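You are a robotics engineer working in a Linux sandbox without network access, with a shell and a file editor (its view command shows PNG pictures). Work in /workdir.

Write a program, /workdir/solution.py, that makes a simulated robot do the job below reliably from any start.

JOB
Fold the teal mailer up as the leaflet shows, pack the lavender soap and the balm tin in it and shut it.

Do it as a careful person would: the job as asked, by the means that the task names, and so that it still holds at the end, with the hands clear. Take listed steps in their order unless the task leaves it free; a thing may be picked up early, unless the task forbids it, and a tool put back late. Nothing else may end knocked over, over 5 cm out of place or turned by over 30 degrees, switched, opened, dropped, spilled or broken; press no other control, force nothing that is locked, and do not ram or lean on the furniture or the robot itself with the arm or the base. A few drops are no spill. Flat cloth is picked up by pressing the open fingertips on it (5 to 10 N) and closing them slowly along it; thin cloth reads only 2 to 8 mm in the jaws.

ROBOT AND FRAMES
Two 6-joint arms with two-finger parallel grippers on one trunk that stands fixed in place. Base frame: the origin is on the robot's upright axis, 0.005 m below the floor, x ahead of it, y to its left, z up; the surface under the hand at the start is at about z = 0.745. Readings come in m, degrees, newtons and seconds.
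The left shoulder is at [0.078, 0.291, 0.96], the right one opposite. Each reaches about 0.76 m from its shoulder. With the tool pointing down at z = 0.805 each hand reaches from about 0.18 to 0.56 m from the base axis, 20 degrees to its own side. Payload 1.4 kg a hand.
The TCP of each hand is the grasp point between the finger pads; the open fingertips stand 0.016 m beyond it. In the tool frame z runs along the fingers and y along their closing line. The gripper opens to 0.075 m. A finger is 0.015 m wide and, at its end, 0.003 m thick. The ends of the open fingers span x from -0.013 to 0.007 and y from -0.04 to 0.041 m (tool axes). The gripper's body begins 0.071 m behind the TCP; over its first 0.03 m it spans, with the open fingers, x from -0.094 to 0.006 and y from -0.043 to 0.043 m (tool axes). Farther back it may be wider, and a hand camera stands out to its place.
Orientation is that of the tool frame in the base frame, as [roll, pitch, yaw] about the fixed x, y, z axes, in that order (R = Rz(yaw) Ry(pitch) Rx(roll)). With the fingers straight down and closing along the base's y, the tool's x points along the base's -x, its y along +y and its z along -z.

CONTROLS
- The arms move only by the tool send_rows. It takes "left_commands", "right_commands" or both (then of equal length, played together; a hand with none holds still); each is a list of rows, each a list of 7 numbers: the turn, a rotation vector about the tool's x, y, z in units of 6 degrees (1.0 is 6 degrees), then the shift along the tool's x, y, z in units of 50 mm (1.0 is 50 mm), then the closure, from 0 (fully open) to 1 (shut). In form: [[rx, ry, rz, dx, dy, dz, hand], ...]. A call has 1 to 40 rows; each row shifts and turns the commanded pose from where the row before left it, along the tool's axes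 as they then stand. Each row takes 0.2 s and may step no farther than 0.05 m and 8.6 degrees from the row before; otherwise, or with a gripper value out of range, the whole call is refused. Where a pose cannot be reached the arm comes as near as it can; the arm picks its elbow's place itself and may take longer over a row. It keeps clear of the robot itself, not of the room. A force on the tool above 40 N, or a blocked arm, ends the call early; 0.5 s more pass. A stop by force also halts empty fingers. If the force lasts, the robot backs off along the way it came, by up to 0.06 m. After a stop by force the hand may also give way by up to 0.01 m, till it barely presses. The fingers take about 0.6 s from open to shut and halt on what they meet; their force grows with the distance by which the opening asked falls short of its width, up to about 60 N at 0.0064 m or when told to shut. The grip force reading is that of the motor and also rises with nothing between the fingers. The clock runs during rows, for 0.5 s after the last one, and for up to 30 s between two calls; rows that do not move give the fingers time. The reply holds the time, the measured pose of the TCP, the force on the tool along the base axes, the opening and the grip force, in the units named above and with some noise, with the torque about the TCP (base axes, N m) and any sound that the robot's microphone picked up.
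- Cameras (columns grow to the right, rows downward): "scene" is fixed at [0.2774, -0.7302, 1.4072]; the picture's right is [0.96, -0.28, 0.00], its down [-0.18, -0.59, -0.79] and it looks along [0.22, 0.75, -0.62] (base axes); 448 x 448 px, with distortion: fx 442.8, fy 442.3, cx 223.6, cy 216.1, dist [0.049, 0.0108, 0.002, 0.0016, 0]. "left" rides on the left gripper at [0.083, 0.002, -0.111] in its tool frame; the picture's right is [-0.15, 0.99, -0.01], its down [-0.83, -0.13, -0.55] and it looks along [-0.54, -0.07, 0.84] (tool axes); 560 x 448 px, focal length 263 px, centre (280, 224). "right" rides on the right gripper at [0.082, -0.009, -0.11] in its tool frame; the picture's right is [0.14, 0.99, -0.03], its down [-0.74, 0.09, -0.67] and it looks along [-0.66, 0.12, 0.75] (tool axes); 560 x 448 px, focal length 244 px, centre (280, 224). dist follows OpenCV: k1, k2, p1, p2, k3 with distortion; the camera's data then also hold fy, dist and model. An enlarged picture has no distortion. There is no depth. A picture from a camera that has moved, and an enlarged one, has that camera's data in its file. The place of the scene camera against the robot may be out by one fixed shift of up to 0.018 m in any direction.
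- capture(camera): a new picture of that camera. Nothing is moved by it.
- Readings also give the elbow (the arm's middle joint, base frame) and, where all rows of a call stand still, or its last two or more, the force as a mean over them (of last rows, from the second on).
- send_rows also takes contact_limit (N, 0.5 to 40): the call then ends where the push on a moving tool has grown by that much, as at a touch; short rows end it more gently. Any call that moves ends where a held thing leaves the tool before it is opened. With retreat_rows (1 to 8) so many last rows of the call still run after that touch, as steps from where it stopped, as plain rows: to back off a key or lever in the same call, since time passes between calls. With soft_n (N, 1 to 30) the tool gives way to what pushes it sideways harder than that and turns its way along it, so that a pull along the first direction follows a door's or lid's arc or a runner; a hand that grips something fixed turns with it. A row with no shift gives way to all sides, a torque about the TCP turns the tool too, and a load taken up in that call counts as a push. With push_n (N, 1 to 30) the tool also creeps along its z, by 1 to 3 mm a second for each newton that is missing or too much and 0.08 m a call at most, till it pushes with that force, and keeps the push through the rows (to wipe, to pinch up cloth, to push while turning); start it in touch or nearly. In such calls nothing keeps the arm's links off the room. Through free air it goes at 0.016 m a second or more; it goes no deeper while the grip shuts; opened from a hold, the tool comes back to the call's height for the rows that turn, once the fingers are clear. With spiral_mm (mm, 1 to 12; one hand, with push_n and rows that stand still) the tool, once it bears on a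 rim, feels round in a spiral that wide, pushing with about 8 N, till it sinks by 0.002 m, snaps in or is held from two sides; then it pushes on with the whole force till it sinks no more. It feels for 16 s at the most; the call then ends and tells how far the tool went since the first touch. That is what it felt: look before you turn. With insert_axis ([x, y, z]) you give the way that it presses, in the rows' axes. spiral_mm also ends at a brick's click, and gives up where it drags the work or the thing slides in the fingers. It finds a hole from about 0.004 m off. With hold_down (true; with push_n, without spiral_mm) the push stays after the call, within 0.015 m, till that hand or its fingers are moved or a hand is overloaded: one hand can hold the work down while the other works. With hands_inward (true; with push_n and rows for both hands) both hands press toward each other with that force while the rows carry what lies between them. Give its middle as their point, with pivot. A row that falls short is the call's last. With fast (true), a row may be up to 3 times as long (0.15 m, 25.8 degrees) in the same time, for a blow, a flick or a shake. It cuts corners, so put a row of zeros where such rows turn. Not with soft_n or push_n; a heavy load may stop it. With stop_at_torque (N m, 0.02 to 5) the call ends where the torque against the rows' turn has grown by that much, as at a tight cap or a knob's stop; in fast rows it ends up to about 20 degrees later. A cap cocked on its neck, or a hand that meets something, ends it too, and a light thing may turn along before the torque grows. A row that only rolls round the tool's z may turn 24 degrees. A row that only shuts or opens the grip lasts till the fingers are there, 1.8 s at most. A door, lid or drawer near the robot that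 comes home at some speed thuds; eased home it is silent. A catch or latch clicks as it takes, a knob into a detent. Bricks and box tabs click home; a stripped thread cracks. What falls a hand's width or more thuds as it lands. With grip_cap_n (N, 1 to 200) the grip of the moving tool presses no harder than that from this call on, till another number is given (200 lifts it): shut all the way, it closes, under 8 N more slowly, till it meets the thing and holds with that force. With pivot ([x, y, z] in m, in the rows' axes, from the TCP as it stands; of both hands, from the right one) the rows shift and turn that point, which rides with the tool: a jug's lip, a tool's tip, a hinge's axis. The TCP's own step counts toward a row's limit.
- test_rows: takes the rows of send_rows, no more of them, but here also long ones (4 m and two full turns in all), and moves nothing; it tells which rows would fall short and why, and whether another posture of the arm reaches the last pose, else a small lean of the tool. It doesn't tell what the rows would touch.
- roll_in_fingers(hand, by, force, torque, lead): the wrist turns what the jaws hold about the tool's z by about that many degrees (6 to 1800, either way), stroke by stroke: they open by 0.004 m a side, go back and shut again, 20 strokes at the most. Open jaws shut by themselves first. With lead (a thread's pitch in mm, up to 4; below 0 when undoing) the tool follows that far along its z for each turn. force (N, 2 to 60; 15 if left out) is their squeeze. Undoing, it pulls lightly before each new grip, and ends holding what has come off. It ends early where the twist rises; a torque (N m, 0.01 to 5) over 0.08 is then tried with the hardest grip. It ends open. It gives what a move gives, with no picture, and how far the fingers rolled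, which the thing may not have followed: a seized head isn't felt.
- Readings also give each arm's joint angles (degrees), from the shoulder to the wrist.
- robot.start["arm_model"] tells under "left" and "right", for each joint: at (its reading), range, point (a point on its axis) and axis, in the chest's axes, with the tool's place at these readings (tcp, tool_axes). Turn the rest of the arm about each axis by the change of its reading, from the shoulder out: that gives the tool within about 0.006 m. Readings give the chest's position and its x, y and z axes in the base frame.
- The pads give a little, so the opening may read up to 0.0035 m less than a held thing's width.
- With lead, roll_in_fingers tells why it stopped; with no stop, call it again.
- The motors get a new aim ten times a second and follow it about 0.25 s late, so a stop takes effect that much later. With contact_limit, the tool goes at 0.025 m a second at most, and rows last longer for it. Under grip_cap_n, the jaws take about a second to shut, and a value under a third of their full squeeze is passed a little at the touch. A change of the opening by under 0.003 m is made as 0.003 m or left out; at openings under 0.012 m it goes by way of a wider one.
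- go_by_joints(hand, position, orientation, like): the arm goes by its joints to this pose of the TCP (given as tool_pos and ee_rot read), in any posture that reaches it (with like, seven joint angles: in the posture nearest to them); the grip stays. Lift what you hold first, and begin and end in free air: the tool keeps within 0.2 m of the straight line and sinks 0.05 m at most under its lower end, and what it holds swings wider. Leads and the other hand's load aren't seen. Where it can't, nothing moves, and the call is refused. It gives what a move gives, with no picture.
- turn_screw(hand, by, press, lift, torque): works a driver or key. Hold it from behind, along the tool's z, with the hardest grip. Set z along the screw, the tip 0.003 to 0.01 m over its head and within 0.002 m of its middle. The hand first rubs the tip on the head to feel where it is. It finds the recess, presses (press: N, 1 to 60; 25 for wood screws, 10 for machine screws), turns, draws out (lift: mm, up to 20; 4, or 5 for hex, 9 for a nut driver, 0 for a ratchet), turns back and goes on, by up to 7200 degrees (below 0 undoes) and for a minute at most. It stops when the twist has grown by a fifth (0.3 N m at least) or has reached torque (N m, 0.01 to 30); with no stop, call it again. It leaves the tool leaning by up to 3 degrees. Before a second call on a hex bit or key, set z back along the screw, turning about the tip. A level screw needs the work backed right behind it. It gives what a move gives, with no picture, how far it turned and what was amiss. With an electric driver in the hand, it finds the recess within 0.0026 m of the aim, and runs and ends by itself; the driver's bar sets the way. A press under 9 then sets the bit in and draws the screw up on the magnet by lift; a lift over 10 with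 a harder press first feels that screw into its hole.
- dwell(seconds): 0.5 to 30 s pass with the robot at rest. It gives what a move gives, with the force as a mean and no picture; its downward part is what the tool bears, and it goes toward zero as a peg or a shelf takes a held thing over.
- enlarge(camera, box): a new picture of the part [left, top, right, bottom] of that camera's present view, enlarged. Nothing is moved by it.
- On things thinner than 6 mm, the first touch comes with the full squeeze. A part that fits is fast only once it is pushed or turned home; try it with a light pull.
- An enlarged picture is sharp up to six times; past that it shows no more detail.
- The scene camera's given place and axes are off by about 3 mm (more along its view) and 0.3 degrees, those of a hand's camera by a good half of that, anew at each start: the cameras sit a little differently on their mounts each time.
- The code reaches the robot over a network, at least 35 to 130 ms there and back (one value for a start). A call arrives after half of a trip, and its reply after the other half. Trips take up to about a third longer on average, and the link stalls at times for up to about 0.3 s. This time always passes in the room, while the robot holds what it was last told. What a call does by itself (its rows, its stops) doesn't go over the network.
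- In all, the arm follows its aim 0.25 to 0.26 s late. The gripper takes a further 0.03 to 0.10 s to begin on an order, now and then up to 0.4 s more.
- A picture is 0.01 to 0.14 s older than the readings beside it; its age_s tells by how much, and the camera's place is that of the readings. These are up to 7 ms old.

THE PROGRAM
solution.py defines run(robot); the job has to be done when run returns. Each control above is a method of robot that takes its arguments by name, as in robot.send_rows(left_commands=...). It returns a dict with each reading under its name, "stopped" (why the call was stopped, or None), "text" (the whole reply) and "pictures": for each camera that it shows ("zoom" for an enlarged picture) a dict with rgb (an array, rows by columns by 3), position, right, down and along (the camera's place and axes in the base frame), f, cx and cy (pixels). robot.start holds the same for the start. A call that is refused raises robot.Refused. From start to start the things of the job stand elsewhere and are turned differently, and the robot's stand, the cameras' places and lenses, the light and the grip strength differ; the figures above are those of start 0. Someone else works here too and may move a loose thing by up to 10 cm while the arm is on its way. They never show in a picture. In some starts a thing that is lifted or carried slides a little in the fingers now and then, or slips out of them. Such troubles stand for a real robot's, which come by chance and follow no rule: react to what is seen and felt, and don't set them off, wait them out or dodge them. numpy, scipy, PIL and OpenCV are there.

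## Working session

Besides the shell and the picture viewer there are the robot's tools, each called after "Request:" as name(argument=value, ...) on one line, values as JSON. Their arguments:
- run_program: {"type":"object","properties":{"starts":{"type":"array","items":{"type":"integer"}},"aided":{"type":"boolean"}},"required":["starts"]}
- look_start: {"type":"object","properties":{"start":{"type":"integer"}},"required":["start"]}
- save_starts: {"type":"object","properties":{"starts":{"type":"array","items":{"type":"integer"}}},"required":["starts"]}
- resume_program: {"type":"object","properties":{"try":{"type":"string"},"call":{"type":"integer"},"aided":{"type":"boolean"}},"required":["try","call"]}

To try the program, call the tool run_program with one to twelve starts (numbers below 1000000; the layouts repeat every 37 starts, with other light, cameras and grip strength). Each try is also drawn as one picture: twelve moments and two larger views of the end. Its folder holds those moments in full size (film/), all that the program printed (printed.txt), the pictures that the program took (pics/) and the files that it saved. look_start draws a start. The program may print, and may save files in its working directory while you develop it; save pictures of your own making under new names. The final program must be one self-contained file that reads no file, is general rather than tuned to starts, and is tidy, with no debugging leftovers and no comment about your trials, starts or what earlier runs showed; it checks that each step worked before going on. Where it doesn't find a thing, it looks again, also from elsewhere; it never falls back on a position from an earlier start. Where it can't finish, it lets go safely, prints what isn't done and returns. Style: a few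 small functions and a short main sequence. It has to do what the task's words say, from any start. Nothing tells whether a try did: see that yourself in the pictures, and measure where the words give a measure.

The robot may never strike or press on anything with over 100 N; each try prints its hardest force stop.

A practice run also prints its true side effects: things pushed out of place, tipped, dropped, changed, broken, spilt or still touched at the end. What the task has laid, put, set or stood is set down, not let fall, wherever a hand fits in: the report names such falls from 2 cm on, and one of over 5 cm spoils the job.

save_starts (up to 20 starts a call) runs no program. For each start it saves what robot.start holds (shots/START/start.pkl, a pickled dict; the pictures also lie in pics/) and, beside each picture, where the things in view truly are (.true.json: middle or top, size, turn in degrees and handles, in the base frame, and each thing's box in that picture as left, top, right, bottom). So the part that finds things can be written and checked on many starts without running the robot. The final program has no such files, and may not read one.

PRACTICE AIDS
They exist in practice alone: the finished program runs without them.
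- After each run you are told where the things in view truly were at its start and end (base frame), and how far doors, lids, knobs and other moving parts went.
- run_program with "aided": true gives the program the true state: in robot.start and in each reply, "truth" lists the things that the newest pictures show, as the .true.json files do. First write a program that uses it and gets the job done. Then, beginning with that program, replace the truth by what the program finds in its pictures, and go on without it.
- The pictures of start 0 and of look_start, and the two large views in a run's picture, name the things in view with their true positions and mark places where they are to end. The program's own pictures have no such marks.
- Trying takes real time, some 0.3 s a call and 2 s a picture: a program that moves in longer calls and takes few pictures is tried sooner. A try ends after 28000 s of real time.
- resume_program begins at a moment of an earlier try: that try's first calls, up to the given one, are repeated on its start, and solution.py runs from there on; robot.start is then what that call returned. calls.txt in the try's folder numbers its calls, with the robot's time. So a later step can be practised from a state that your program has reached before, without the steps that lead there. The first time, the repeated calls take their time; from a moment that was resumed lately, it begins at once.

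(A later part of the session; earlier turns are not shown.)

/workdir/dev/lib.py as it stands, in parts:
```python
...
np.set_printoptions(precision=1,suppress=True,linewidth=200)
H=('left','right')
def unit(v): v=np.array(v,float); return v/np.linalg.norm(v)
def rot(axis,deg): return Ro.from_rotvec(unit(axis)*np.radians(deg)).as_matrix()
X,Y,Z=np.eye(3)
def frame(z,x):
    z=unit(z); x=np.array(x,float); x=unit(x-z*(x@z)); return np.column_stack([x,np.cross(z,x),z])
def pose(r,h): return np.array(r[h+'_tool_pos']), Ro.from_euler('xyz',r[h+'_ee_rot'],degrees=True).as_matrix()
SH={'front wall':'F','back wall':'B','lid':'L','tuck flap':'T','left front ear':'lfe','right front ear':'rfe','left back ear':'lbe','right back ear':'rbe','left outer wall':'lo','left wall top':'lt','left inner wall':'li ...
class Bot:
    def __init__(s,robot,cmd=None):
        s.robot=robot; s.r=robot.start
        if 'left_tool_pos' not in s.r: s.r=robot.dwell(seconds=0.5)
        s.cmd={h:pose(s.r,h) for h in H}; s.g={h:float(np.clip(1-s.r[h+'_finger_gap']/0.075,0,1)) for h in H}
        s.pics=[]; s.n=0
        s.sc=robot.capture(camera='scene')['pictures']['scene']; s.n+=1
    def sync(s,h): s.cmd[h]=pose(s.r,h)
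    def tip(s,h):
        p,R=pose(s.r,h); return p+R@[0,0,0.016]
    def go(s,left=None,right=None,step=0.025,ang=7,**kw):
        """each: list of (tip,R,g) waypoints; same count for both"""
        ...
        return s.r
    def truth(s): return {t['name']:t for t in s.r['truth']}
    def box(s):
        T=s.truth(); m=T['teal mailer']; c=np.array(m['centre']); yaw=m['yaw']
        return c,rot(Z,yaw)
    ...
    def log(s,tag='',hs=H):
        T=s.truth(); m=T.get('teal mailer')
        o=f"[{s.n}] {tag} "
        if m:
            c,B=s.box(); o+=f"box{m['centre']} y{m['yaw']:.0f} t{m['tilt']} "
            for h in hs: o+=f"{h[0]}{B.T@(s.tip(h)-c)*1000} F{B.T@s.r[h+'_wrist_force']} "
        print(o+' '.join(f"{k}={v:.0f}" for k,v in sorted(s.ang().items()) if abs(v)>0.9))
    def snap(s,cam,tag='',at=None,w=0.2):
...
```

```bash
cd /workdir && head -11 runs/005_start11/printed.txt | cut -c1-400
```

```text
[2] above box[0.345, -0.018, 0.74] y-104 t0 l[-66.6  24.6  82.3] F[-0.7 -1.7  0. ] r[  53.  -131.7   81.6] F[-1.1  0.3  1. ] 
[3] near box[0.345, -0.018, 0.74] y-104 t0 l[-63.4  32.2  23.1] F[-0.5  0.6 -0.3] r[  54.3 -133.8   18.5] F[0.  1.1 0.3] 
   # 4 {'right hand out of reach, approached as far as the arm can': "row 1 (row 1: the arm would meet the robot's body; short by 0.007 m and 0.0 degrees)"}
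[4] z8 box[0.345, -0.018, 0.74] y-104 t0 l[-61.8  37.2  18.6] F[-0.9 -0.1  1.5] r[  48.2 -130.3   21. ] F[0.3 0.9 0.8] 
   # 5 {'right hand out of reach, approached as far as the arm can': "row 1 (row 1: the arm would meet the robot's body; short by 0.004 m and 0.0 degrees)"}
[5] z4 box[0.345, -0.018, 0.74] y-104 t0 l[-61.8  37.8  15.3] F[0.1 0.9 0.9] r[  48.2 -130.3   21. ] F[ 0.1  0.7 -0.1] 
   # 6 {'right hand out of reach, approached as far as the arm can': "row 1 (row 1: the arm would meet the robot's body; short by 0.004 m and 0.0 degrees)"}
[6] z0 box[0.345, -0.018, 0.74] y-104 t0 l[-62.7  37.2  10.5] F[0.3 1.2 0.1] r[  48.2 -130.3   21. ] F[-0.6 -0.2  0.4] 
   # 7 {'right hand out of reach, approached as far as the arm can': "row 1 (row 1: the arm would meet the robot's body; short by 0.004 m and 0.0 degrees)"}
[7] z-4 box[0.345, -0.018, 0.74] y-104 t0 l[-62.3  38.2   7.5] F[0.2 0.3 1.4] r[  48.2 -130.3   21. ] F[-0.2  0.5  0.8] 
[8] z-8 box[0.345, -0.018, 0.74] y-104 t0 l[-61.8  38.9   6.4] F[0.3 0.9 2.1] r[  48.2 -130.3   21. ] F[0.3 0.6 1.2] 
```

```bash
cd /workdir && python3 - <<'EOF'
s=open('dev/lib.py').read()
s=s.replace("H=('left','right')\n","""H=('left','right')
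import builtins,os
def print(*a):
    if 'runs' not in os.getcwd(): return builtins.print(*a)
    for f in ('log.txt','/workdir/tmp/log.txt'):
        with open(f,'a') as o: builtins.print(*a,file=o)
""",1)
s=s.replace("s.robot=robot; s.r=robot.start","open('/workdir/tmp/log.txt','w').close(); s.robot=robot; s.r=robot.start")
s=s.replace("    def truth(s):","""    def ctip(s,h): return s.cmd[h][0]+s.cmd[h][1]@[0,0,0.016]
    def fine(s,n=2,mask=(1,1,1),**T):
        for i in range(n):
            s.go(**{h:(s.ctip(h)+(p-s.tip(h))*mask,None,None) for h,p in T.items()})
    def by(s,step=0.025,kw={},**T): return s.go(step=step,**kw,**{h:(s.ctip(h)+np.array(d),None,None) for h,d in T.items()})
    def truth(s):""")
open('dev/lib.py','w').write(s)
EOF
cat > solution.py <<'EOF'
import sys; sys.path.insert(0,'/workdir/dev')
from lib import *
def run(robot):
    b=Bot(robot); c,B=b.box(); P=lambda x,y,z: c+B@np.array([x,y,z])/1000
    RL=B@rot(Y,-25)@frame(-Z,-Y); RR=B@rot(Y,25)@frame(-Z,-Y)
    b.go(left=(P(-60,30,80),RL,1),right=(P(50,-140,80),RR,1)); b.log('above')
    b.go(left=(P(-60,30,15),RL,1),right=(P(50,-140,15),RR,1)); b.log('near')
    for z in (8,4,0,-4,-8,-12,-16,-20):
        b.go(left=(P(-60,30,z),RL,1),right=(P(50,-140,max(z,-12)),RR,1)); b.log(f'z{z}')
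    b.snap('scene','',P(0,-60,30),0.15); b.snap('right')
    for y in (-135,-130,-125,-120,-115):
        b.go(right=(P(50,y,-10),RR,1)); b.log(f'y{y}')
    b.snap('right')
    for a in (10,20,30,45,60):
        r=62; t=np.radians(a)
        b.go(right=(P(50,-56.5-r*np.cos(t),r*np.sin(t)-8),RR,1),step=0.005); b.log(f'a{a}')
    b.snap('scene','',P(0,-60,30),0.15); b.snap('right')
    for y,z in ((-75,35),(-110,35),(-60,35),(-110,35),(-40,35),(-110,35),(-20,30),(-110,35)):
        b.go(right=(P(50,y,z),RR,1),step=0.01); b.log(f'y{y}')
        if y==-110: b.snap('right')
    for i in range(3):
        b.r=robot.dwell(seconds=5); b.log('dwell')
EOF
```

```text
(no output)
```

Request:
run_program(starts=[9], aided=true)

```text
start 9: the program ran to its end; ended at 61 s after 41 calls; force stops 0; side effects: gift is still touched; picture: runs/006_start9/film.png
truly, at the start (base frame, m): teal mailer middle [0.485, 0.068, 0.751], turned -70.0 degrees; lavender soap middle [0.592, -0.214, 0.761], turned -162.0 degrees; teal mailer inside top [0.489, 0.07, 0.752], turned -70.0 degrees; balm tin middle [0.588, 0.316, 0.758], turned 156.0 degrees; teal mailer left inner wall middle [0.418, 0.248, 0.751], turned to 0.0 degrees (shut 90.0, open 0.0); teal mailer left wall top middle [0.431, 0.215, 0.751], turned to 0.0 degrees (shut 90.0, open 0.0)
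truly, at the end (base frame, m): teal mailer middle [0.488, 0.066, 0.751], turned -68.0 degrees; lavender soap middle [0.592, -0.214, 0.761], turned -162.0 degrees; teal mailer inside top [0.492, 0.067, 0.752], turned -68.0 degrees; balm tin middle [0.588, 0.316, 0.758], turned 156.0 degrees; teal mailer left back ear middle [0.529, 0.2, 0.751], turned to 0.0 degrees (shut 90.0, open 0.0); teal mailer left outer wall middle [0.443, 0.178, 0.751], turned to 0.0 degrees (shut 90.0, open 0.0); teal mailer front wall middle [0.406, 0.033, 0.751], turned to 0.0 degrees (shut 90.0, open 0.0); teal mailer right front ear middle [0.448, -0.069, 0.751], turned to 0.0 degrees (shut 90.0, open 0.0); teal mailer back wall middle [0.571, 0.099, 0.751], turned to -0.0 degrees (shut 90.0, open 0.0); teal mailer left wall top middle [0.43, 0.211, 0.751], turned to -0.0 degrees (shut 90.0, open 0.0); teal mailer left inner wall middle [0.417, 0.244, 0.751], turned to -0.0 degrees (shut 90.0, open 0.0); teal mailer left front ear middle [0.366, 0.135, 0.751], turned to 0.0 degrees (shut 90.0, open 0.0); teal mailer left lid wing middle [0.615, 0.225, 0.751], turned to 0.0 degrees (shut 90.0, open 0.0); teal mailer right outer wall middle [0.533, -0.047, 0.751], turned to -0.0 degrees (shut 90.0, open 0.0); teal mailer lid middle [0.652, 0.131, 0.751], turned to 0.0 degrees (shut 90.0, open 0.0); teal mailer right wall top middle [0.547, -0.08, 0.751], turned to 0.0 degrees (shut 90.0, open 0.0)
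truly, parts that move: teal mailer left inner wall turns from 90 (shut) to 0 (open) degrees: 0 at the start, 0 to 0 on the way, -0 at the end; teal mailer left wall top turns from 90 (shut) to 0 (open) degrees: 0 at the start, 0 to 0 on the way, -0 at the end; teal mailer left outer wall turns from 90 (shut) to 0 (open) degrees: -0 at the start, -0 to -0 on the way, 0 at the end; teal mailer left back ear turns from 90 (shut) to 0 (open) degrees: 0 at the start, 0 to 0 on the way, 0 at the end; teal mailer right front ear turns from 90 (shut) to 0 (open) degrees: -0 at the start, -0 to -0 on the way, 0 at the end; teal mailer front wall turns from 90 (shut) to 0 (open) degrees: 0 at the start, 0 to 0 on the way, 0 at the end; teal mailer back wall turns from 90 (shut) to 0 (open) degrees: -0 at the start, -0 to -0 on the way, -0 at the end; teal mailer left front ear turns from 90 (shut) to 0 (open) degrees: -0 at the start, -0 to -0 on the way, 0 at the end
```

```bash
cd /workdir && cut -c1-220 tmp/log.txt
```

```text
[2] above box[0.485, 0.068, 0.751] y-70 t0 l[-70.2  24.9  81.7] F[-0.5 -1.4  0.1] r[  56.  -145.5   84.1] F[ 0.4 -2.4 -0.1] 
[3] near box[0.485, 0.068, 0.751] y-70 t0 l[-65.8  31.3  26.1] F[ 0.1  0.7 -0.4] r[  52.5 -136.    24.5] F[ 0.   0.4 -0.1] 
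[4] z8 box[0.485, 0.068, 0.751] y-70 t0 l[-62.6  36.1  22. ] F[-0.3  0.6  0.7] r[  51.5 -131.    19.1] F[-0.  -0.4  1.6] 
[5] z4 box[0.485, 0.068, 0.751] y-70 t0 l[-62.7  36.1  18.6] F[ 0.2 -0.1  1. ] r[  51.9 -131.5   15.3] F[-0.   0.5  0.4] 
[6] z0 box[0.485, 0.068, 0.751] y-70 t0 l[-62.2  36.6  13.9] F[-0.1  1.2  0.9] r[  51.8 -131.9   11.3] F[ 0.8 -0.3  0.6] 
[7] z-4 box[0.485, 0.068, 0.751] y-70 t0 l[-62.6  35.7   7.7] F[-0.2  0.1  1. ] r[  51.9 -131.9    7. ] F[0.5 0.7 0.8] 
[8] z-8 box[0.485, 0.068, 0.751] y-70 t0 l[-61.9  36.7   4.9] F[0.3 0.8 0.3] r[  52.  -132.1    2. ] F[ 0.1 -0.7  0.2] 
[9] z-12 box[0.485, 0.068, 0.751] y-70 t0 l[-61.9  36.7  -1.3] F[ 0.5 -0.4  0.2] r[  51.7 -131.6    1.7] F[ 0.8 -0.1  2.7] 
[10] z-16 box[0.485, 0.068, 0.751] y-70 t0 l[-61.   37.9  -1.5] F[-0.5 -0.   1.1] r[  51.7 -131.6    1.7] F[1.1 1.2 2.5] 
[11] z-20 box[0.485, 0.068, 0.751] y-70 t0 l[-60.4  38.1  -2. ] F[-0.6 -0.1  2.4] r[  51.7 -131.6    1.7] F[1.8 0.5 2.5] 
[14] y-135 box[0.485, 0.067, 0.751] y-70 t0 l[-60.9  38.6  -2.2] F[-2.4 -0.5  4. ] r[  50.9 -130.7    1.6] F[ 1.7 -3.2  4.3] 
[15] y-130 box[0.485, 0.067, 0.751] y-70 t0 l[-60.9  38.6  -2.2] F[-1.2 -0.5  3.3] r[  51.4 -130.1    1.7] F[ 1.3 -2.5  3.4] 
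[16] y-125 box[0.485, 0.067, 0.751] y-70 t0 l[-60.9  38.6  -2.2] F[-2.  -0.5  3.5] r[  51.5 -129.8    1.9] F[ 1.8 -3.1  3.4] 
[17] y-120 box[0.485, 0.067, 0.751] y-70 t0 l[-60.8  38.5  -2.2] F[-1.1 -0.3  4.1] r[  51.8 -129.4    1.7] F[ 2.  -3.8  3.2] 
[18] y-115 box[0.485, 0.067, 0.751] y-70 t0 l[-60.8  38.5  -2.2] F[-2.3  0.5  3.7] r[  52.3 -128.7    1.9] F[ 1.5 -5.1  4. ] 
[20] a10 box[0.485, 0.067, 0.751] y-70 t0 l[-60.8  38.5  -2.2] F[-0.8 -0.9  3. ] r[  51.9 -128.8    2.4] F[ 2.3 -2.4  3.7] 
[21] a20 box[0.488, 0.066, 0.751] y-68 t0 l[-60.2  39.   -2. ] F[-1.  -0.8  3.2] r[  45.  -128.3    5.7] F[-0.1 -0.8 -0.1] 
[22] a30 box[0.488, 0.066, 0.751] y-68 t0 l[-60.3  39.   -2. ] F[-1.3 -0.   3.4] r[  44.1 -118.5   16. ] F[-0.5 -1.6  0.3] 
[23] a45 box[0.488, 0.066, 0.751] y-68 t0 l[-60.3  39.   -2. ] F[-0.4  0.3  2.9] r[  42.9 -107.6   32.8] F[-0.  -1.6  0.2] 
[24] a60 box[0.488, 0.066, 0.751] y-68 t0 l[-60.2  39.   -2. ] F[-0.2 -0.9  2.6] r[ 42.4 -91.5  51.7] F[ 0.1 -2.9  0.6] 
[27] y-75 box[0.488, 0.066, 0.751] y-68 t0 l[-60.2  39.   -2. ] F[-1.  -0.   2.1] r[ 44.3 -79.6  39.6] F[-0.3 -3.1 -0.3] 
[28] y-110 box[0.488, 0.066, 0.751] y-68 t0 l[-60.2  39.   -2. ] F[-1.2  0.   2.7] r[  46.6 -117.5   25.1] F[-0.2  3.6 -0.5] 
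[30] y-60 box[0.488, 0.066, 0.751] y-68 t0 l[-60.1  39.   -2. ] F[-0.8 -0.6  2.5] r[ 43.7 -60.9  43.5] F[-0.5 -3.4 -0.6] 
[31] y-110 box[0.488, 0.066, 0.751] y-68 t0 l[-60.1  39.   -2. ] F[-0.7 -0.2  2.7] r[  48.5 -119.9   23.3] F[ 0.5  2.8 -1.3] 
[33] y-40 box[0.488, 0.066, 0.751] y-68 t0 l[-60.  39.  -2.] F[-0.5  0.4  2.4] r[ 43.  -32.4  47.4] F[ 0.8 -3.1  0.7] 
[34] y-110 box[0.488, 0.066, 0.751] y-68 t0 l[-59.9  38.9  -2. ] F[-1.1 -0.6  2.4] r[  48.3 -117.9   23.4] F[-0.1  2.5 -0.4] 
   # 36 {'right hand out of reach, approached as far as the arm can': "row 9 (row 9: the arm can't take that pose from this posture; short by 0.007 m and 0.0 degrees)"}
[36] y-20 box[0.488, 0.066, 0.751] y-68 t0 l[-59.7  39.   -2. ] F[-0.4  0.6  1.5] r[ 45.  -37.7  36.9] F[ 0.3 -2.6  0.7] 
[37] y-110 box[0.488, 0.066, 0.751] y-68 t0 l[-59.6  38.9  -2. ] F[-0.8 -0.6  3.1] r[  48.5 -133.7   26.4] F[-0.3  2.  -1.1] 
[38] dwell box[0.488, 0.066, 0.751] y-68 t0 l[-59.6  38.9  -2. ] F[-0.2  0.4  2.1] r[  48.3 -131.3   26.2] F[ 0.3  1.9 -0.8] 
[38] dwell box[0.488, 0.066, 0.751] y-68 t0 l[-59.6  38.9  -2. ] F[-0.4  0.5  2.9] r[  48.3 -131.3   26.2] F[-0.5  2.9 -0.6] 
[38] dwell box[0.488, 0.066, 0.751] y-68 t0 l[-59.6  38.9  -2. ] F[-0.6  0.8  2.8] r[  48.3 -131.3   26.2] F[ 1.5  2.  -0.6] 
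```

```bash
cd /workdir && cat > dev/kin.py <<'EOF'
import numpy as np
from scipy.spatial.transform import Rotation as Ro
def rodr(a,t):
    K=np.array([[0,-a[2],a[1]],[a[2],0,-a[0]],[-a[1],a[0],0]]); return np.eye(3)+np.sin(t)*K+(1-np.cos(t))*K@K
class Kin:
    def __init__(s,m,chest=(0,0,0.96)):
        I=[0,1,3,4,5,6]; s.I=I
        s.at=np.radians(np.array(m['at'])[I]); s.rng=np.radians(np.array(m['range'])[I]); s.pt=np.array(m['point'])[I]+chest
        a=np.array(m['axis'])[I]; s.ax=a/np.linalg.norm(a,axis=1)[:,None]; s.tcp=np.array(m['tcp'])+chest
        s.R=Ro.from_matrix(np.array(m['tool_axes']).T).as_matrix()
    def fk(s,q,jac=False):
        R=np.eye(3); t=np.zeros(3); A=[];P=[]
        for a,p,d in zip(s.ax,s.pt,q-s.at):
            A.append(R@a); P.append(R@p+t); r=rodr(a,d); t=t+R@(p-r@p); R=R@r
        p=R@s.tcp+t
        if jac:
            A=np.array(A);P=np.array(P); return p,R@s.R,np.vstack([np.cross(A,p-P).T,A.T]),P
        return p,R@s.R
    def ik(s,p,R,q):
        q=np.array(q,float)
        for i in range(40):
            p0,R0,J,_=s.fk(q,True); e=np.r_[p-p0,Ro.from_matrix(R@R0.T).as_rotvec()]
            if np.abs(e).max()<1e-6: break
            d=np.linalg.solve(J.T@J+1e-7*np.eye(6),J.T@e); q+=d*min(1,0.4/np.abs(d).max())
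        return q
EOF
cat > solution.py <<'EOF'
import sys; sys.path.insert(0,'/workdir/dev')
from lib import *
def run(robot):
    b=Bot(robot); rng=np.random.default_rng(0); D=[]
    def rec(): D.append((dict(b.cmd),{k:v for k,v in b.r.items() if k not in('pictures','truth')}))
    rec()
    for k in range(8):
        T={}
        for h,sg in (('left',1),('right',-1)):
            T[h]=(np.array([rng.uniform(0.3,0.5),sg*rng.uniform(0.1,0.25),rng.uniform(0.80,0.86)]),rot(X,-sg*rng.uniform(0,50))@rot(Y,rng.uniform(-15,0))@rot(Z,rng.uniform(-20,20))@frame(-Z,-X),1)
        b.go(**T); rec(); b.go(**T); rec(); b.go(**T); rec()
        for j in range(4):
            d={h:unit(rng.normal(size=3))*[0.004,0.008,0.008,0.015][j] for h in H}
            for h in H:
                if (b.ctip(h)+4*d[h])[2]<0.785: d[h][2]*=-1
                if abs((b.ctip(h)+4*d[h])[1])<0.08: d[h][1]*=-1
            for i in range(4): b.by(step=[0.025,0.002,0.025,0.005][j],**d); rec()
    pickle.dump((robot.start['arm_model'],D),open('d.pkl','wb'))
EOF
```

```text
(no output)
```

Request:
run_program(starts=[9,10])

```text
start 9: the program ran to its end; ended at 172 s after 153 calls; force stops 0; side effects: none; picture: runs/007_start9/film.png
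truly, at the start (base frame, m): teal mailer middle [0.485, 0.068, 0.751], turned -70.0 degrees; lavender soap middle [0.592, -0.214, 0.761], turned -162.0 degrees; teal mailer inside top [0.489, 0.07, 0.752], turned -70.0 degrees; balm tin middle [0.588, 0.316, 0.758], turned 156.0 degrees; teal mailer left inner wall middle [0.418, 0.248, 0.751], turned to 0.0 degrees (shut 90.0, open 0.0); teal mailer left wall top middle [0.431, 0.215, 0.751], turned to 0.0 degrees (shut 90.0, open 0.0)
truly, at the end (base frame, m): teal mailer middle [0.485, 0.068, 0.751], turned -70.0 degrees; lavender soap middle [0.592, -0.214, 0.761], turned -162.0 degrees; teal mailer inside top [0.489, 0.07, 0.752], turned -70.0 degrees; balm tin middle [0.588, 0.316, 0.758], turned 156.0 degrees; teal mailer left front ear middle [0.365, 0.141, 0.751], turned to -0.0 degrees (shut 90.0, open 0.0); teal mailer left wall top middle [0.431, 0.215, 0.751], turned to 0.0 degrees (shut 90.0, open 0.0); teal mailer left inner wall middle [0.418, 0.248, 0.751], turned to 0.0 degrees (shut 90.0, open 0.0); teal mailer left outer wall middle [0.443, 0.182, 0.751], turned to -0.0 degrees (shut 90.0, open 0.0); teal mailer front wall middle [0.402, 0.038, 0.751], turned to 0.0 degrees (shut 90.0, open 0.0); teal mailer left back ear middle [0.529, 0.202, 0.751], turned to 0.0 degrees (shut 90.0, open 0.0); teal mailer back wall middle [0.569, 0.099, 0.751], turned to -0.0 degrees (shut 90.0, open 0.0); teal mailer right front ear middle [0.441, -0.065, 0.751], turned to -0.0 degrees (shut 90.0, open 0.0); teal mailer right inner wall middle [0.551, -0.112, 0.751], turned to 0.0 degrees (shut 90.0, open 0.0); teal mailer left lid wing middle [0.616, 0.224, 0.751], turned to 0.0 degrees (shut 90.0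, open 0.0); teal mailer right wall top middle [0.539, -0.079, 0.751], turned to 0.0 degrees (shut 90.0, open 0.0); teal mailer right outer wall middle [0.527, -0.045, 0.751], turned to -0.0 degrees (shut 90.0, open 0.0)
truly, parts that move: teal mailer left inner wall turns from 90 (shut) to 0 (open) degrees: 0 at the start, 0 to 0 on the way, 0 at the end; teal mailer left wall top turns from 90 (shut) to 0 (open) degrees: 0 at the start, 0 to 0 on the way, 0 at the end; teal mailer left outer wall turns from 90 (shut) to 0 (open) degrees: -0 at the start, -0 to -0 on the way, -0 at the end; teal mailer left front ear turns from 90 (shut) to 0 (open) degrees: -0 at the start, -0 to -0 on the way, -0 at the end; teal mailer front wall turns from 90 (shut) to 0 (open) degrees: 0 at the start, 0 to 0 on the way, 0 at the end; teal mailer left back ear turns from 90 (shut) to 0 (open) degrees: 0 at the start, 0 to 0 on the way, 0 at the end; teal mailer back wall turns from 90 (shut) to 0 (open) degrees: -0 at the start, -0 to -0 on the way, -0 at the end; teal mailer right front ear turns from 90 (shut) to 0 (open) degrees: -0 at the start, -0 to -0 on the way, -0 at the end

start 10: the program ran to its end; ended at 170 s after 153 calls; force stops 0; side effects: none; picture: runs/007_start10/film.png
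truly, at the start (base frame, m): teal mailer middle [0.415, 0.167, 0.746], turned 57.0 degrees; lavender soap middle [0.578, -0.096, 0.755], turned 67.0 degrees; teal mailer inside top [0.412, 0.169, 0.747], turned 57.0 degrees; balm tin middle [0.283, 0.497, 0.753], turned -106.0 degrees; teal mailer right lid wing middle [0.323, 0.348, 0.746], turned to 0.0 degrees (shut 90.0, open 0.0); teal mailer lid middle [0.268, 0.264, 0.746], turned to -0.0 degrees (shut 90.0, open 0.0); teal mailer right back ear middle [0.403, 0.307, 0.746], turned to 0.0 degrees (shut 90.0, open 0.0); teal mailer back wall middle [0.341, 0.216, 0.746], turned to -0.0 degrees (shut 90.0, open 0.0); teal mailer tuck flap middle [0.198, 0.31, 0.746], turned to -0.0 degrees (shut 90.0, open 0.0); teal mailer right outer wall middle [0.482, 0.268, 0.746], turned to -0.0 degrees (shut 90.0, open 0.0); teal mailer left lid wing middle [0.212, 0.18, 0.746], turned to 0.0 degrees (shut 90.0, open 0.0); teal mailer right wall top middle [0.502, 0.298, 0.746], turned to 0.0 degrees (shut 90.0, open 0.0); teal mailer right inner wall middle [0.521, 0.327, 0.746], turned to 0.0 degrees (shut 90.0, open 0.0); teal mailer left back ear middle [0.282, 0.123, 0.746], turned to 0.0 degrees (shut 90.0, open 0.0); teal mailer right front ear middle [0.549, 0.21, 0.746], turned to -0.0 degrees (shut 90.0, open 0.0); teal mailer left outer wall middle [0.349, 0.066, 0.746], turned to -0.0 degrees (shut 90.0, open 0.0)
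truly, at the end (base frame, m): teal mailer middle [0.415, 0.167, 0.746], turned 57.0 degrees; lavender soap middle [0.578, -0.096, 0.755], turned 67.0 degrees; teal mailer inside top [0.412, 0.169, 0.747], turned 57.0 degrees; balm tin middle [0.283, 0.497, 0.753], turned -106.0 degrees; teal mailer back wall middle [0.341, 0.216, 0.746], turned to -0.0 degrees (shut 90.0, open 0.0); teal mailer left back ear middle [0.282, 0.123, 0.746], turned to 0.0 degrees (shut 90.0, open 0.0); teal mailer lid middle [0.268, 0.264, 0.746], turned to -0.0 degrees (shut 90.0, open 0.0); teal mailer left lid wing middle [0.212, 0.18, 0.746], turned to 0.0 degrees (shut 90.0, open 0.0); teal mailer left outer wall middle [0.349, 0.066, 0.746], turned to -0.0 degrees (shut 90.0, open 0.0); teal mailer right back ear middle [0.403, 0.307, 0.746], turned to 0.0 degrees (shut 90.0, open 0.0); teal mailer left wall top middle [0.329, 0.036, 0.746], turned to 0.0 degrees (shut 90.0, open 0.0); teal mailer right lid wing middle [0.323, 0.348, 0.746], turned to 0.0 degrees (shut 90.0, open 0.0); teal mailer right outer wall middle [0.482, 0.268, 0.746], turned to -0.0 degrees (shut 90.0, open 0.0); teal mailer front wall middle [0.489, 0.118, 0.746], turned to 0.0 degrees (shut 90.0, open 0.0); teal mailer tuck flap middle [0.198, 0.31, 0.746], turned to -0.0 degrees (shut 90.0, open 0.0); teal mailer left inner wall middle [0.31, 0.006, 0.746], turned to 0.0 degrees (shut 90.0, open 0.0)
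truly, parts that move: teal mailer right lid wing turns from 90 (shut) to 0 (open) degrees: 0 at the start, 0 to 0 on the way, 0 at the end; teal mailer lid turns from 90 (shut) to 0 (open) degrees: -0 at the start, -0 to -0 on the way, -0 at the end; teal mailer right back ear turns from 90 (shut) to 0 (open) degrees: 0 at the start, 0 to 0 on the way, 0 at the end; teal mailer back wall turns from 90 (shut) to 0 (open) degrees: -0 at the start, -0 to -0 on the way, -0 at the end; teal mailer tuck flap turns from 90 (shut) to 0 (open) degrees: -0 at the start, -0 to -0 on the way, -0 at the end; teal mailer right outer wall turns from 90 (shut) to 0 (open) degrees: -0 at the start, -0 to -0 on the way, -0 at the end; teal mailer left lid wing turns from 90 (shut) to 0 (open) degrees: 0 at the start, 0 to 0 on the way, 0 at the end; teal mailer right wall top turns from 90 (shut) to 0 (open) degrees: 0 at the start, 0 to 0 on the way, 0 at the end
```

```bash
cd /workdir; cat > tmp/an.py <<'EOF'
import sys; sys.path.insert(0,'dev')
from lib import *
from kin import *
import cv2
W=np.full((4*230,6*260,3),255,np.uint8); row=0
for run in ('007_start9','007_start10'):
  M,D=pickle.load(open(f'runs/{run}/d.pkl','rb'))
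  for h in H:
    K=Kin(M[h]); Q=[];C=[];E=[]
    for cmd,r in D:
        q=np.radians(np.array(r[h+'_joint angles'])[K.I]); qm=K.ik(*pose(r,h),q); qc=K.ik(*cmd[h],q); Q.append(qm);C.append(qc);E.append(qm-q)
    Q=np.degrees(Q);C=np.degrees(C); print(run,h,'fk resid',np.round(np.degrees(np.abs(E).max(0)),2).tolist())
    e=C-Q; dq=np.diff(Q,axis=0)
    for j in range(6):
        x0,y0=j*260+130,row*230+115
        cv2.line(W,(x0-120,y0),(x0+120,y0),(180,180,180));cv2.line(W,(x0,y0-110),(x0,y0+110),(180,180,180))
        for k in(-2,-1,1,2): cv2.line(W,(x0-120,y0-40*k),(x0+120,y0-40*k),(230,230,230))
        for i in range(len(dq)):
            k=i%19; col=(255,0,0) if k==0 else (255,150,0) if k<3 else (0,160,0) if 7<=k<11 else (0,0,255)
            cv2.circle(W,(int(x0+np.clip(dq[i,j],-3,3)*40),int(y0-np.clip(e[i+1,j],-2.7,2.7)*40)),2,col,-1)
    row+=1
Image.fromarray(W).save('tmp/a.png')
EOF
python3 tmp/an.py; cut -c1-200 runs/007_start9/log.txt runs/007_start10/log.txt
```

```text
007_start9 left fk resid [0.14, 0.38, 0.89, 0.45, 0.13, 0.13]
007_start9 right fk resid [0.08, 0.18, 0.27, 0.16, 0.1, 0.14]
007_start10 left fk resid [0.1, 0.37, 0.71, 0.49, 0.1, 0.13]
007_start10 right fk resid [0.1, 0.41, 0.86, 0.46, 0.09, 0.15]
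   # 77 {'right hand out of reach, approached as far as the arm can': 'row 2 (row 2: joint 4 at its end (1 is at the shoulder); short by 0.006 m and 0.0 degrees)'}
   # 95 {'left hand out of reach, approached as far as the arm can': "row 2 (row 2: the arm can't take that pose from this posture; short by 0.004 m and 0.0 degrees)"}
   # 96 {'left hand out of reach, approached as far as the arm can': "row 1 (row 1: the arm can't take that pose from this posture; short by 0.003 m and 0.0 degrees)"}
   # 77 {'right hand out of reach, approached as far as the arm can': 'row 2 (row 2: joint 4 at its end (1 is at the shoulder); short by 0.005 m and 0.0 degrees)'}
   # 95 {'left hand out of reach, approached as far as the arm can': "row 2 (row 2: the arm can't take that pose from this posture; short by 0.006 m and 0.0 degrees)"}
   # 96 {'left hand out of reach, approached as far as the arm can': 'row 3 (row 3: joint 4 at its end (1 is at the shoulder); short by 0.005 m and 0.0 degrees)'}
```

View /workdir/tmp/a.png

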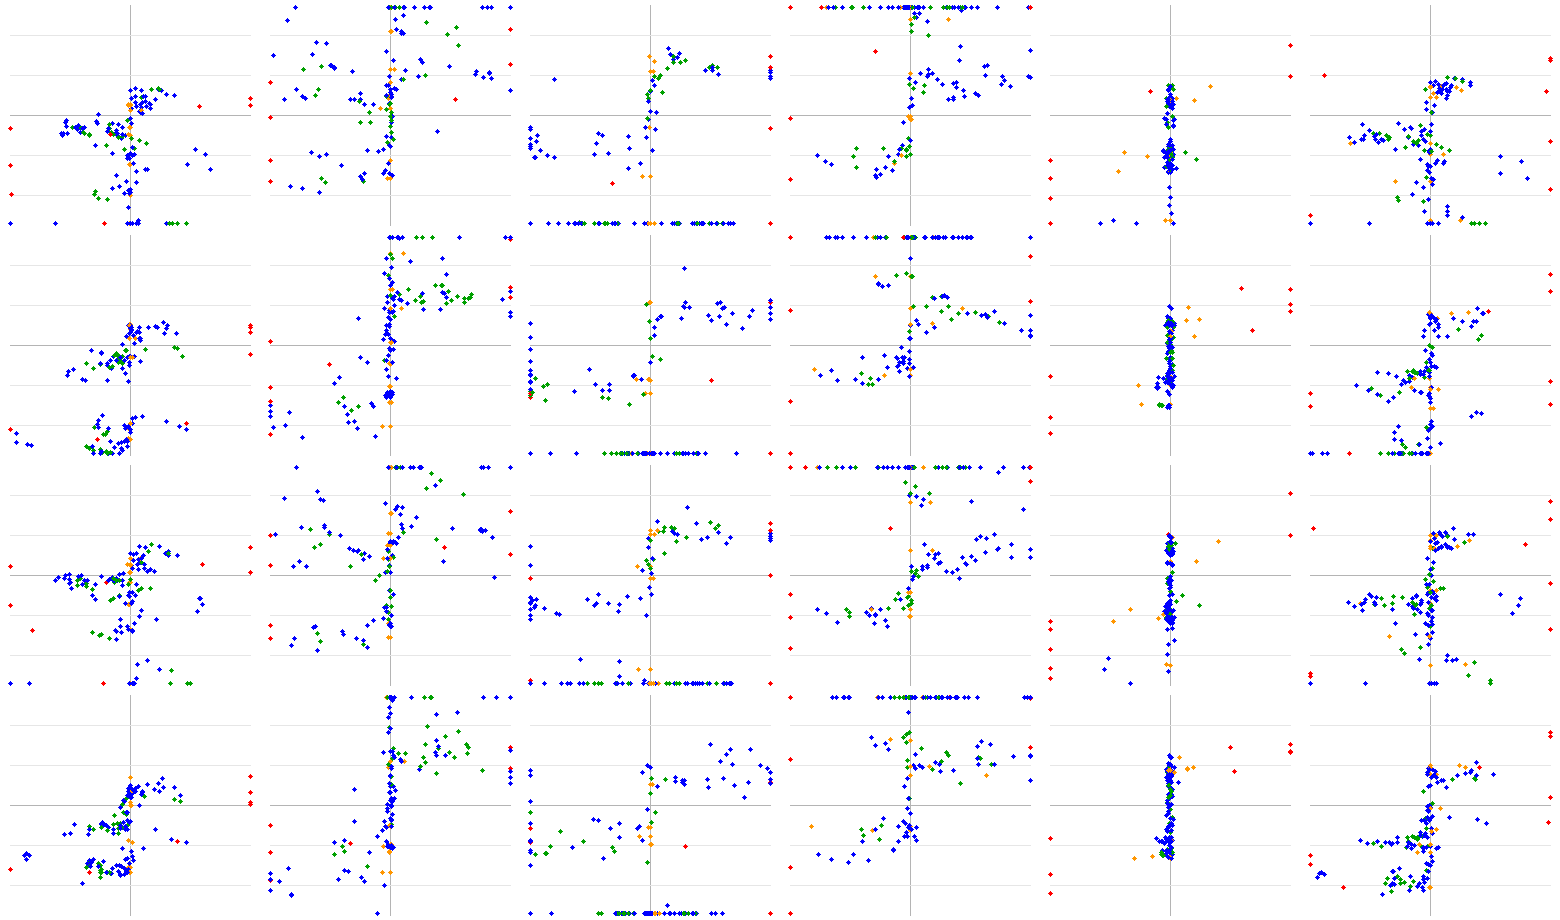

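```bash
cd /workdir && cat > tmp/an.py <<'EOF'
import sys; sys.path.insert(0,'dev')
from lib import *
from kin import *
np.set_printoptions(precision=2)
for run in ('007_start9','007_start10'):
  M,D=pickle.load(open(f'runs/{run}/d.pkl','rb'))
  for h in H:
    K=Kin(M[h]); Q=[];C=[];E=[];F=[]
    n=93 if h=='left' else 75
    for cmd,r in D[:n]:
        q=np.radians(np.array(r[h+'_joint angles'])[K.I]); qm=K.ik(*pose(r,h),q); qc=K.ik(*cmd[h],q); Q.append(qm);C.append(qc);E.append(K.fk(q)[0]-pose(r,h)[0])
        F.append(K.fk(qm,True)[2].T@np.r_[r[h+'_wrist_force'],r[h+'_wrist_torque']])
    Q=np.degrees(Q);C=np.degrees(C); F=np.array(F); print(run,h,'fk resid mm',np.abs(E).max(0)*1000, 'at fail',D[n+1][1][h+'_joint angles'], np.degrees(K.ik(*D[n+1][0][h],q)))
    e=C-Q; dq=np.r_[np.zeros((1,6)),np.diff(Q,axis=0)]; k=(np.arange(n)-1)%19
    for j in range(6):
        p=(dq[:,j]>0.25)&(k>2); m=(dq[:,j]<-0.25)&(k>2)
        if p.sum()>1 and m.sum()>1: print('  j',j,'+ %.2f sd %.2f   - %.2f sd %.2f  max %.2f min %.2f'%(e[p,j].mean(),e[p,j].std(),e[m,j].mean(),e[m,j].std(),e[k>2,j].max(),e[k>2,j].min()),' tau/deg %.3f resid %.3f'%(np.polyfit(e[:,j],F[:,j],1)[0],np.std(F[:,j]-np.polyval(np.polyfit(e[:,j],F[:,j],1),e[:,j]))))
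print(np.c_[dq[:,1:4],e[:,1:4]][20:58])
q0=np.zeros(6); q0[2]=np.pi/2;q0[4]=np.pi/2; p,R,J,P=K.fk(q0,True); np.set_printoptions(precision=4); print(p,R,P,J[3:].T)
EOF
python3 tmp/an.py
```

```text
007_start9 left fk resid mm [0.65 0.54 0.7 ] at fail [18.1, 68.9, 0.0, 18.1, 82.4, 72.1, 0.6] [16.61 80.24 -4.24 95.24 70.93 -1.05]
  j 0 + 0.39 sd 0.19   - -0.38 sd 0.15  max 0.65 min -0.85  tau/deg -0.195 resid 0.181
  j 1 + 1.64 sd 0.74   - -1.41 sd 0.36  max 3.53 min -1.94  tau/deg 0.113 resid 0.237
  j 2 + 1.21 sd 0.23   - -1.91 sd 1.46  max 1.66 min -5.78  tau/deg -0.256 resid 0.287
  j 3 + 1.26 sd 0.93   - -1.18 sd 0.23  max 4.07 min -1.56  tau/deg 0.180 resid 0.302
  j 5 + 0.72 sd 0.15   - -0.56 sd 0.15  max 0.93 min -0.90  tau/deg -0.029 resid 0.038
007_start9 right fk resid mm [0.75 0.65 0.54] at fail [11.2, 70.1, 0.0, 18.6, 87.1, 86.8, 28.8] [10.86 81.46 -2.54 98.11 87.2  28.33]
  j 0 + 0.38 sd 0.14   - -0.38 sd 0.14  max 0.56 min -0.58  tau/deg -0.316 resid 0.291
  j 1 + 1.19 sd 0.18   - -1.86 sd 0.26  max 1.49 min -2.31  tau/deg 0.080 resid 0.287
  j 2 + 0.81 sd 0.36   - -0.95 sd 0.34  max 1.91 min -1.48  tau/deg -0.517 resid 0.346
  j 3 + 0.80 sd 0.28   - -0.66 sd 0.24  max 1.23 min -0.99  tau/deg 0.232 resid 0.368
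  j 5 + 0.62 sd 0.19   - -0.83 sd 0.18  max 0.91 min -1.26  tau/deg -0.040 resid 0.041
007_start10 left fk resid mm [0.64 0.6  0.57] at fail [17.8, 67.8, 0.0, 20.2, 81.6, 72.1, 0.5] [16.61 80.39 -4.54 95.4  70.93 -1.06]
  j 0 + 0.41 sd 0.21   - -0.19 sd 0.17  max 0.77 min -0.63  tau/deg -0.294 resid 0.189
  j 1 + 1.64 sd 0.67   - -1.54 sd 0.21  max 3.22 min -1.89  tau/deg 0.111 resid 0.248
  j 2 + 1.05 sd 0.22   - -1.78 sd 1.42  max 1.69 min -5.43  tau/deg -0.284 resid 0.352
  j 3 + 0.91 sd 0.94   - -0.95 sd 0.20  max 3.67 min -1.30  tau/deg 0.240 resid 0.313
  j 5 + 0.87 sd 0.16   - -0.71 sd 0.15  max 1.16 min -1.22  tau/deg -0.026 resid 0.039
007_start10 right fk resid mm [0.7  0.65 0.63] at fail [10.6, 70.3, 0.0, 18.4, 83.0, 86.4, 28.4] [10.85 81.62 -2.84 98.26 87.21 28.32]
  j 0 + 0.41 sd 0.12   - -0.53 sd 0.11  max 0.67 min -0.71  tau/deg -0.306 resid 0.309
  j 1 + 1.20 sd 0.24   - -1.95 sd 0.32  max 1.62 min -2.80  tau/deg 0.095 resid 0.297
  j 2 + 0.78 sd 0.33   - -0.82 sd 0.46  max 1.50 min -1.51  tau/deg -0.544 resid 0.376
  j 3 + 1.10 sd 0.26   - -0.94 sd 0.34  max 1.59 min -1.43  tau/deg 0.238 resid 0.326
  j 5 + 0.75 sd 0.16   - -0.92 sd 0.09  max 1.07 min -1.07  tau/deg -0.033 resid 0.039
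[[-12.31  33.52 -40.23  -1.88   0.56  -3.01]
 [ -0.2    0.05  -2.46  -1.68   0.51  -0.55]
 [  0.     0.     0.    -1.68   0.51  -0.55]
 [ -0.65   0.87  -0.17  -1.9    0.52  -0.4 ]
 [ -1.13   0.82   0.15  -1.64   0.56  -0.57]
 [ -0.7    0.8    0.03  -1.82   0.61  -0.61]
 [ -1.05   0.85  -0.04  -1.65   0.6   -0.55]
 [  0.05   0.04  -0.01  -0.49  -0.45   0.16]
 [  0.03  -0.06  -0.05   0.71  -1.45   0.95]
 [  1.17  -1.66   0.29   0.78  -0.9    1.42]
 [  0.84  -0.9    0.91   1.19  -1.17   1.32]
 [  0.08   0.02   0.16   0.46   0.94  -0.89]
 [ -0.05   2.46  -1.53  -0.1    0.56  -1.43]
 [ -0.12   2.12  -2.28  -0.54   0.49  -1.23]
 [  0.02   1.83  -1.97  -1.09   0.66  -1.37]
 [ -2.53   3.68  -1.2   -1.59   0.63  -0.91]
 [ -2.77   3.34  -0.87  -1.92   0.81  -0.6 ]
 [ -3.24   3.69  -0.66  -1.86   0.54  -0.33]
 [ -3.41   2.93  -0.02  -1.72   0.91  -0.51]
 [ 23.34 -57.33  36.42   1.45  -0.59   2.67]
 [  0.35  -0.04   1.92   1.09  -0.55   0.75]
 [  0.     0.     0.     1.09  -0.55   0.75]
 [  0.11  -1.28   0.76   1.18  -0.4    0.84]
 [  0.26  -0.98   0.64   1.14  -0.58   1.07]
 [  0.3   -1.41   1.08   1.09  -0.35   0.87]
 [  0.1   -0.75   0.74   1.25  -0.82   1.02]
 [  2.3   -3.19   1.27   0.85  -0.19   0.55]
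 [  1.62  -2.24   0.55   1.19  -0.65   0.89]
 [  1.94  -2.5    0.79   1.28  -1.03   1.09]
 [  1.96  -2.87   0.96   1.43  -1.24   1.23]
 [  0.03  -0.06   0.02   0.91   0.98  -0.21]
 [  0.14   1.5   -0.41   0.35   1.5   -1.15]
 [  0.04   2.01  -1.04  -0.04   1.39  -1.4 ]
 [  0.02   1.91  -1.4   -0.34   1.27  -1.24]
 [ -0.31   2.51  -0.4   -2.8    1.4   -1.1 ]
 [ -3.32   2.75  -0.29  -2.15   1.    -0.91]
 [ -2.47   2.06  -0.06  -2.24   1.02  -0.79]
 [ -2.46   1.76  -0.11  -2.25   1.09  -0.47]]
[ 0.5653 -0.3     1.24  ] [[ 0.0002  0.0001  1.    ]
 [ 0.0001  1.     -0.0001]
 [-1.      0.0001  0.0002]] [[ 0.06   -0.3     0.9191]
 [ 0.08   -0.3     0.96  ]
 [ 0.08   -0.3     1.224 ]
 [ 0.325  -0.3     1.284 ]
 [ 0.3989 -0.3     1.3235]
 [ 0.4342 -0.3     1.2841]] [[ 0.      0.      1.    ]
 [ 0.0001  1.      0.    ]
 [ 0.0001  1.      0.    ]
 [ 0.0001  1.      0.    ]
 [ 0.0002 -0.     -1.    ]
 [ 1.     -0.      0.0002]]
```

```bash
cd /workdir && python3 - <<'EOF'
import json
for i in range(20):
    th={}
    for c in ('scene','left','right'):
        for t in json.load(open(f'/workdir/shots/{i}/pics/000_{c}.true.json'))['things']: th[t['name']]=t
    o={k:t['now'] for k,t in th.items() if abs(t.get('now',0))>0}
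    if o: print(i,o)
s=open('dev/lib.py').read()
a=s.index('class Bot:'); b=s.index('    def truth(s):')
new='''from kin import Kin
TIP=np.array([0,0,0.016])
DB=np.radians([0.4,1.45,0.95,0.9,0.85,0.75]); KP=np.array([80,80,80,10,10,10.])
class Arm(Kin):
    def __init__(s,h,model,r):
        Kin.__init__(s,model); s.h=h; s.read(r); s.sync(); s.g=float(np.clip(1-r[h+'_finger_gap']/0.075,0,1))
    def read(s,r):
        s.pose=pose(r,s.h); s.q=s.ik(*s.pose,np.radians(np.array(r[s.h+'_joint angles'])[s.I]))
    def sync(s):
        s.cmd=s.pose; s.qd=s.q.copy(); s.side=np.zeros(6); s.trim=np.zeros(6); s.F=np.zeros(3)
    def aim(s):
        p,R=s.fk(s.qd); return p+R@TIP,R
    def tip(s): return s.pose[0]+s.pose[1]@TIP
    def row(s,q):
        s.side=np.clip(s.side+(q-s.qd)/np.radians(0.1),-1,1); s.qd=q
        qc=q+DB*s.side+s.trim+s.fk(q,True)[2][:3].T@s.F/KP
        lo=s.rng[:,0]+0.03; lo[2]=np.radians(21); q2=np.clip(qc,lo,s.rng[:,1]-0.03)
        if np.abs(q2-qc).max()>0.02: print('   clip',s.h,np.degrees(qc))
        p,R=s.fk(q2); pc,Rc=s.cmd
        rv=Ro.from_matrix(Rc.T@R).as_rotvec(); d=Rc.T@(p-pc); k=min(1,np.radians(8.5)/(np.linalg.norm(rv)+1e-9),0.049/(np.linalg.norm(d)+1e-9))
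        s.cmd=(pc+Rc@d*k,Rc@Ro.from_rotvec(rv*k).as_matrix())
        return [float(v) for v in(*(np.degrees(rv*k)/6),*(d*k/0.05),s.g)]
class Bot:
    def __init__(s,robot,state=None):
        open('/workdir/tmp/log.txt','w').close(); s.robot=robot; s.r=robot.start; s.pics=[]; s.n=0; s.mem={}
        if state:
            s.A,s.sc,s.n,s.r,s.mem=pickle.load(open(state,'rb'))
        else:
            s.A={h:Arm(h,s.r['arm_model'][h],s.r) for h in H}; s.sc=s.r['pictures']['scene']
    def mark(s,name):
        pickle.dump((s.A,s.sc,s.n,s.r,s.mem),open(name+'.pkl','wb')); print('MARK',name,'call',s.n,os.getcwd())
    def tip(s,h): return s.A[h].tip()
    def send(s,rows,**kw):
        N=len(next(iter(rows.values())))
        for i in range(0,N,40):
            s.r=s.robot.send_rows(**{h+'_commands':v[i:i+40] for h,v in rows.items()},**kw); s.n+=1
            for a in s.A.values(): a.read(s.r)
            ex={k:v for k,v in s.r.items() if not(k.startswith(('left_','right_','chest','left joints','right joints')) or k in('text','time_s','truth','pictures','stopped'))}
            if ex: print('   #',s.n,ex)
            if s.r['stopped']:
                print('   #',s.n,'STOP',s.r['stopped'])
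                for h in rows: s.A[h].sync()
                break
        return s.r
    def go(s,left=None,right=None,step=0.025,ang=6,**kw):
        W={h:w for h,w in(('left',left),('right',right)) if w is not None}
        W={h:([w] if isinstance(w,tuple) else w) for h,w in W.items()}
        rows={h:[] for h in W}
        for k in range(max(len(w) for w in W.values())):
            seg={};n=1
            for h,w in W.items():
                a=s.A[h]; p,R,g,F=(*w[min(k,len(w)-1)],None,None,None)[:4]; t0,R0=a.aim()
                if R is None: R=R0
                if p is None: p=t0
                if g is not None: a.g=g
                rv=Ro.from_matrix(R0.T@R).as_rotvec(); seg[h]=(t0,np.array(p,float),R0,rv,a.F,a.F if F is None else np.array(F,float))
                n=int(max(n,np.ceil(np.linalg.norm(p-t0)/step),np.ceil(np.degrees(np.linalg.norm(rv))/ang)))
            for h,(t0,t1,R0,rv,F0,F1) in seg.items():
                a=s.A[h]
                for i in range(1,n+1):
                    R=R0@Ro.from_rotvec(rv*i/n).as_matrix(); p=t0+(t1-t0)*i/n-R@TIP; a.F=F0+(F1-F0)*i/n
                    rows[h].append(a.row(a.ik(p,R,a.qd)))
        return s.send(rows,**kw)
    def settle(s,*hs,n=3,tol=0.0012):
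        for i in range(n):
            rows={}
            for h in hs:
                a=s.A[h]
                if np.linalg.norm(a.tip()-a.aim()[0])<tol: continue
                e=a.qd-a.q; big=np.abs(e)>np.radians(0.1); same=(np.sign(e)==a.side)
                a.trim=np.where(big,np.where(same,a.trim+0.8*e,0),a.trim); a.side=np.where(big,np.sign(e),a.side)
                rows[h]=[a.row(a.qd)]
            if not rows: break
            s.send(rows)
    def by(s,step=0.025,**T): return s.go(step=step,**{h:(s.A[h].aim()[0]+np.array(d),) for h,d in T.items()})
'''
open('dev/lib.py','w').write(s[:a]+new+s[b:])
EOF
cat > solution.py <<'EOF'
import sys; sys.path.insert(0,'/workdir/dev')
from lib import *
def run(robot):
    b=Bot(robot); c,B=b.box(); P=lambda x,y,z: c+B@np.array([x,y,z])/1000
    RL=B@rot(Y,-30)@frame(-Z,-Y); RR=B@rot(Y,25)@rot(X,15)@frame(-Z,-Y)
    b.go(left=(P(-10,30,80),RL,1),right=(P(40,-140,80),RR,1)); b.log('above')
    b.go(left=(P(-10,30,15),RL,1),right=(P(40,-140,15),RR,1),step=0.012); b.log('near')
    b.settle(*H); b.log('near')
    for z in (8,4,2,0,-2,-4):
        b.go(left=(P(-10,30,z),RL,1),right=(P(40,-140,max(z,0)),RR,1)); b.log(f'z{z}')
    b.go(left=(None,None,None,-10*Z)); b.log('press')
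    b.mem['cB']=c,B; b.mark('a')
    b.snap('scene','',P(0,-60,30),0.15); b.snap('right')
    for y in (-135,-130,-125,-120,-115):
        b.go(right=(P(40,y,0),RR,1)); b.log(f'y{y}')
    b.snap('right')
    for a in (5,10,20,30,45,60):
        r=60; t=np.radians(a)
        b.go(right=(P(40,-56.5-r*np.cos(t),r*np.sin(t)),RR,1),step=0.005); b.log(f'a{a}')
    b.snap('scene','',P(0,-60,30),0.15); b.snap('right')
EOF
```

```text
(no output)
```

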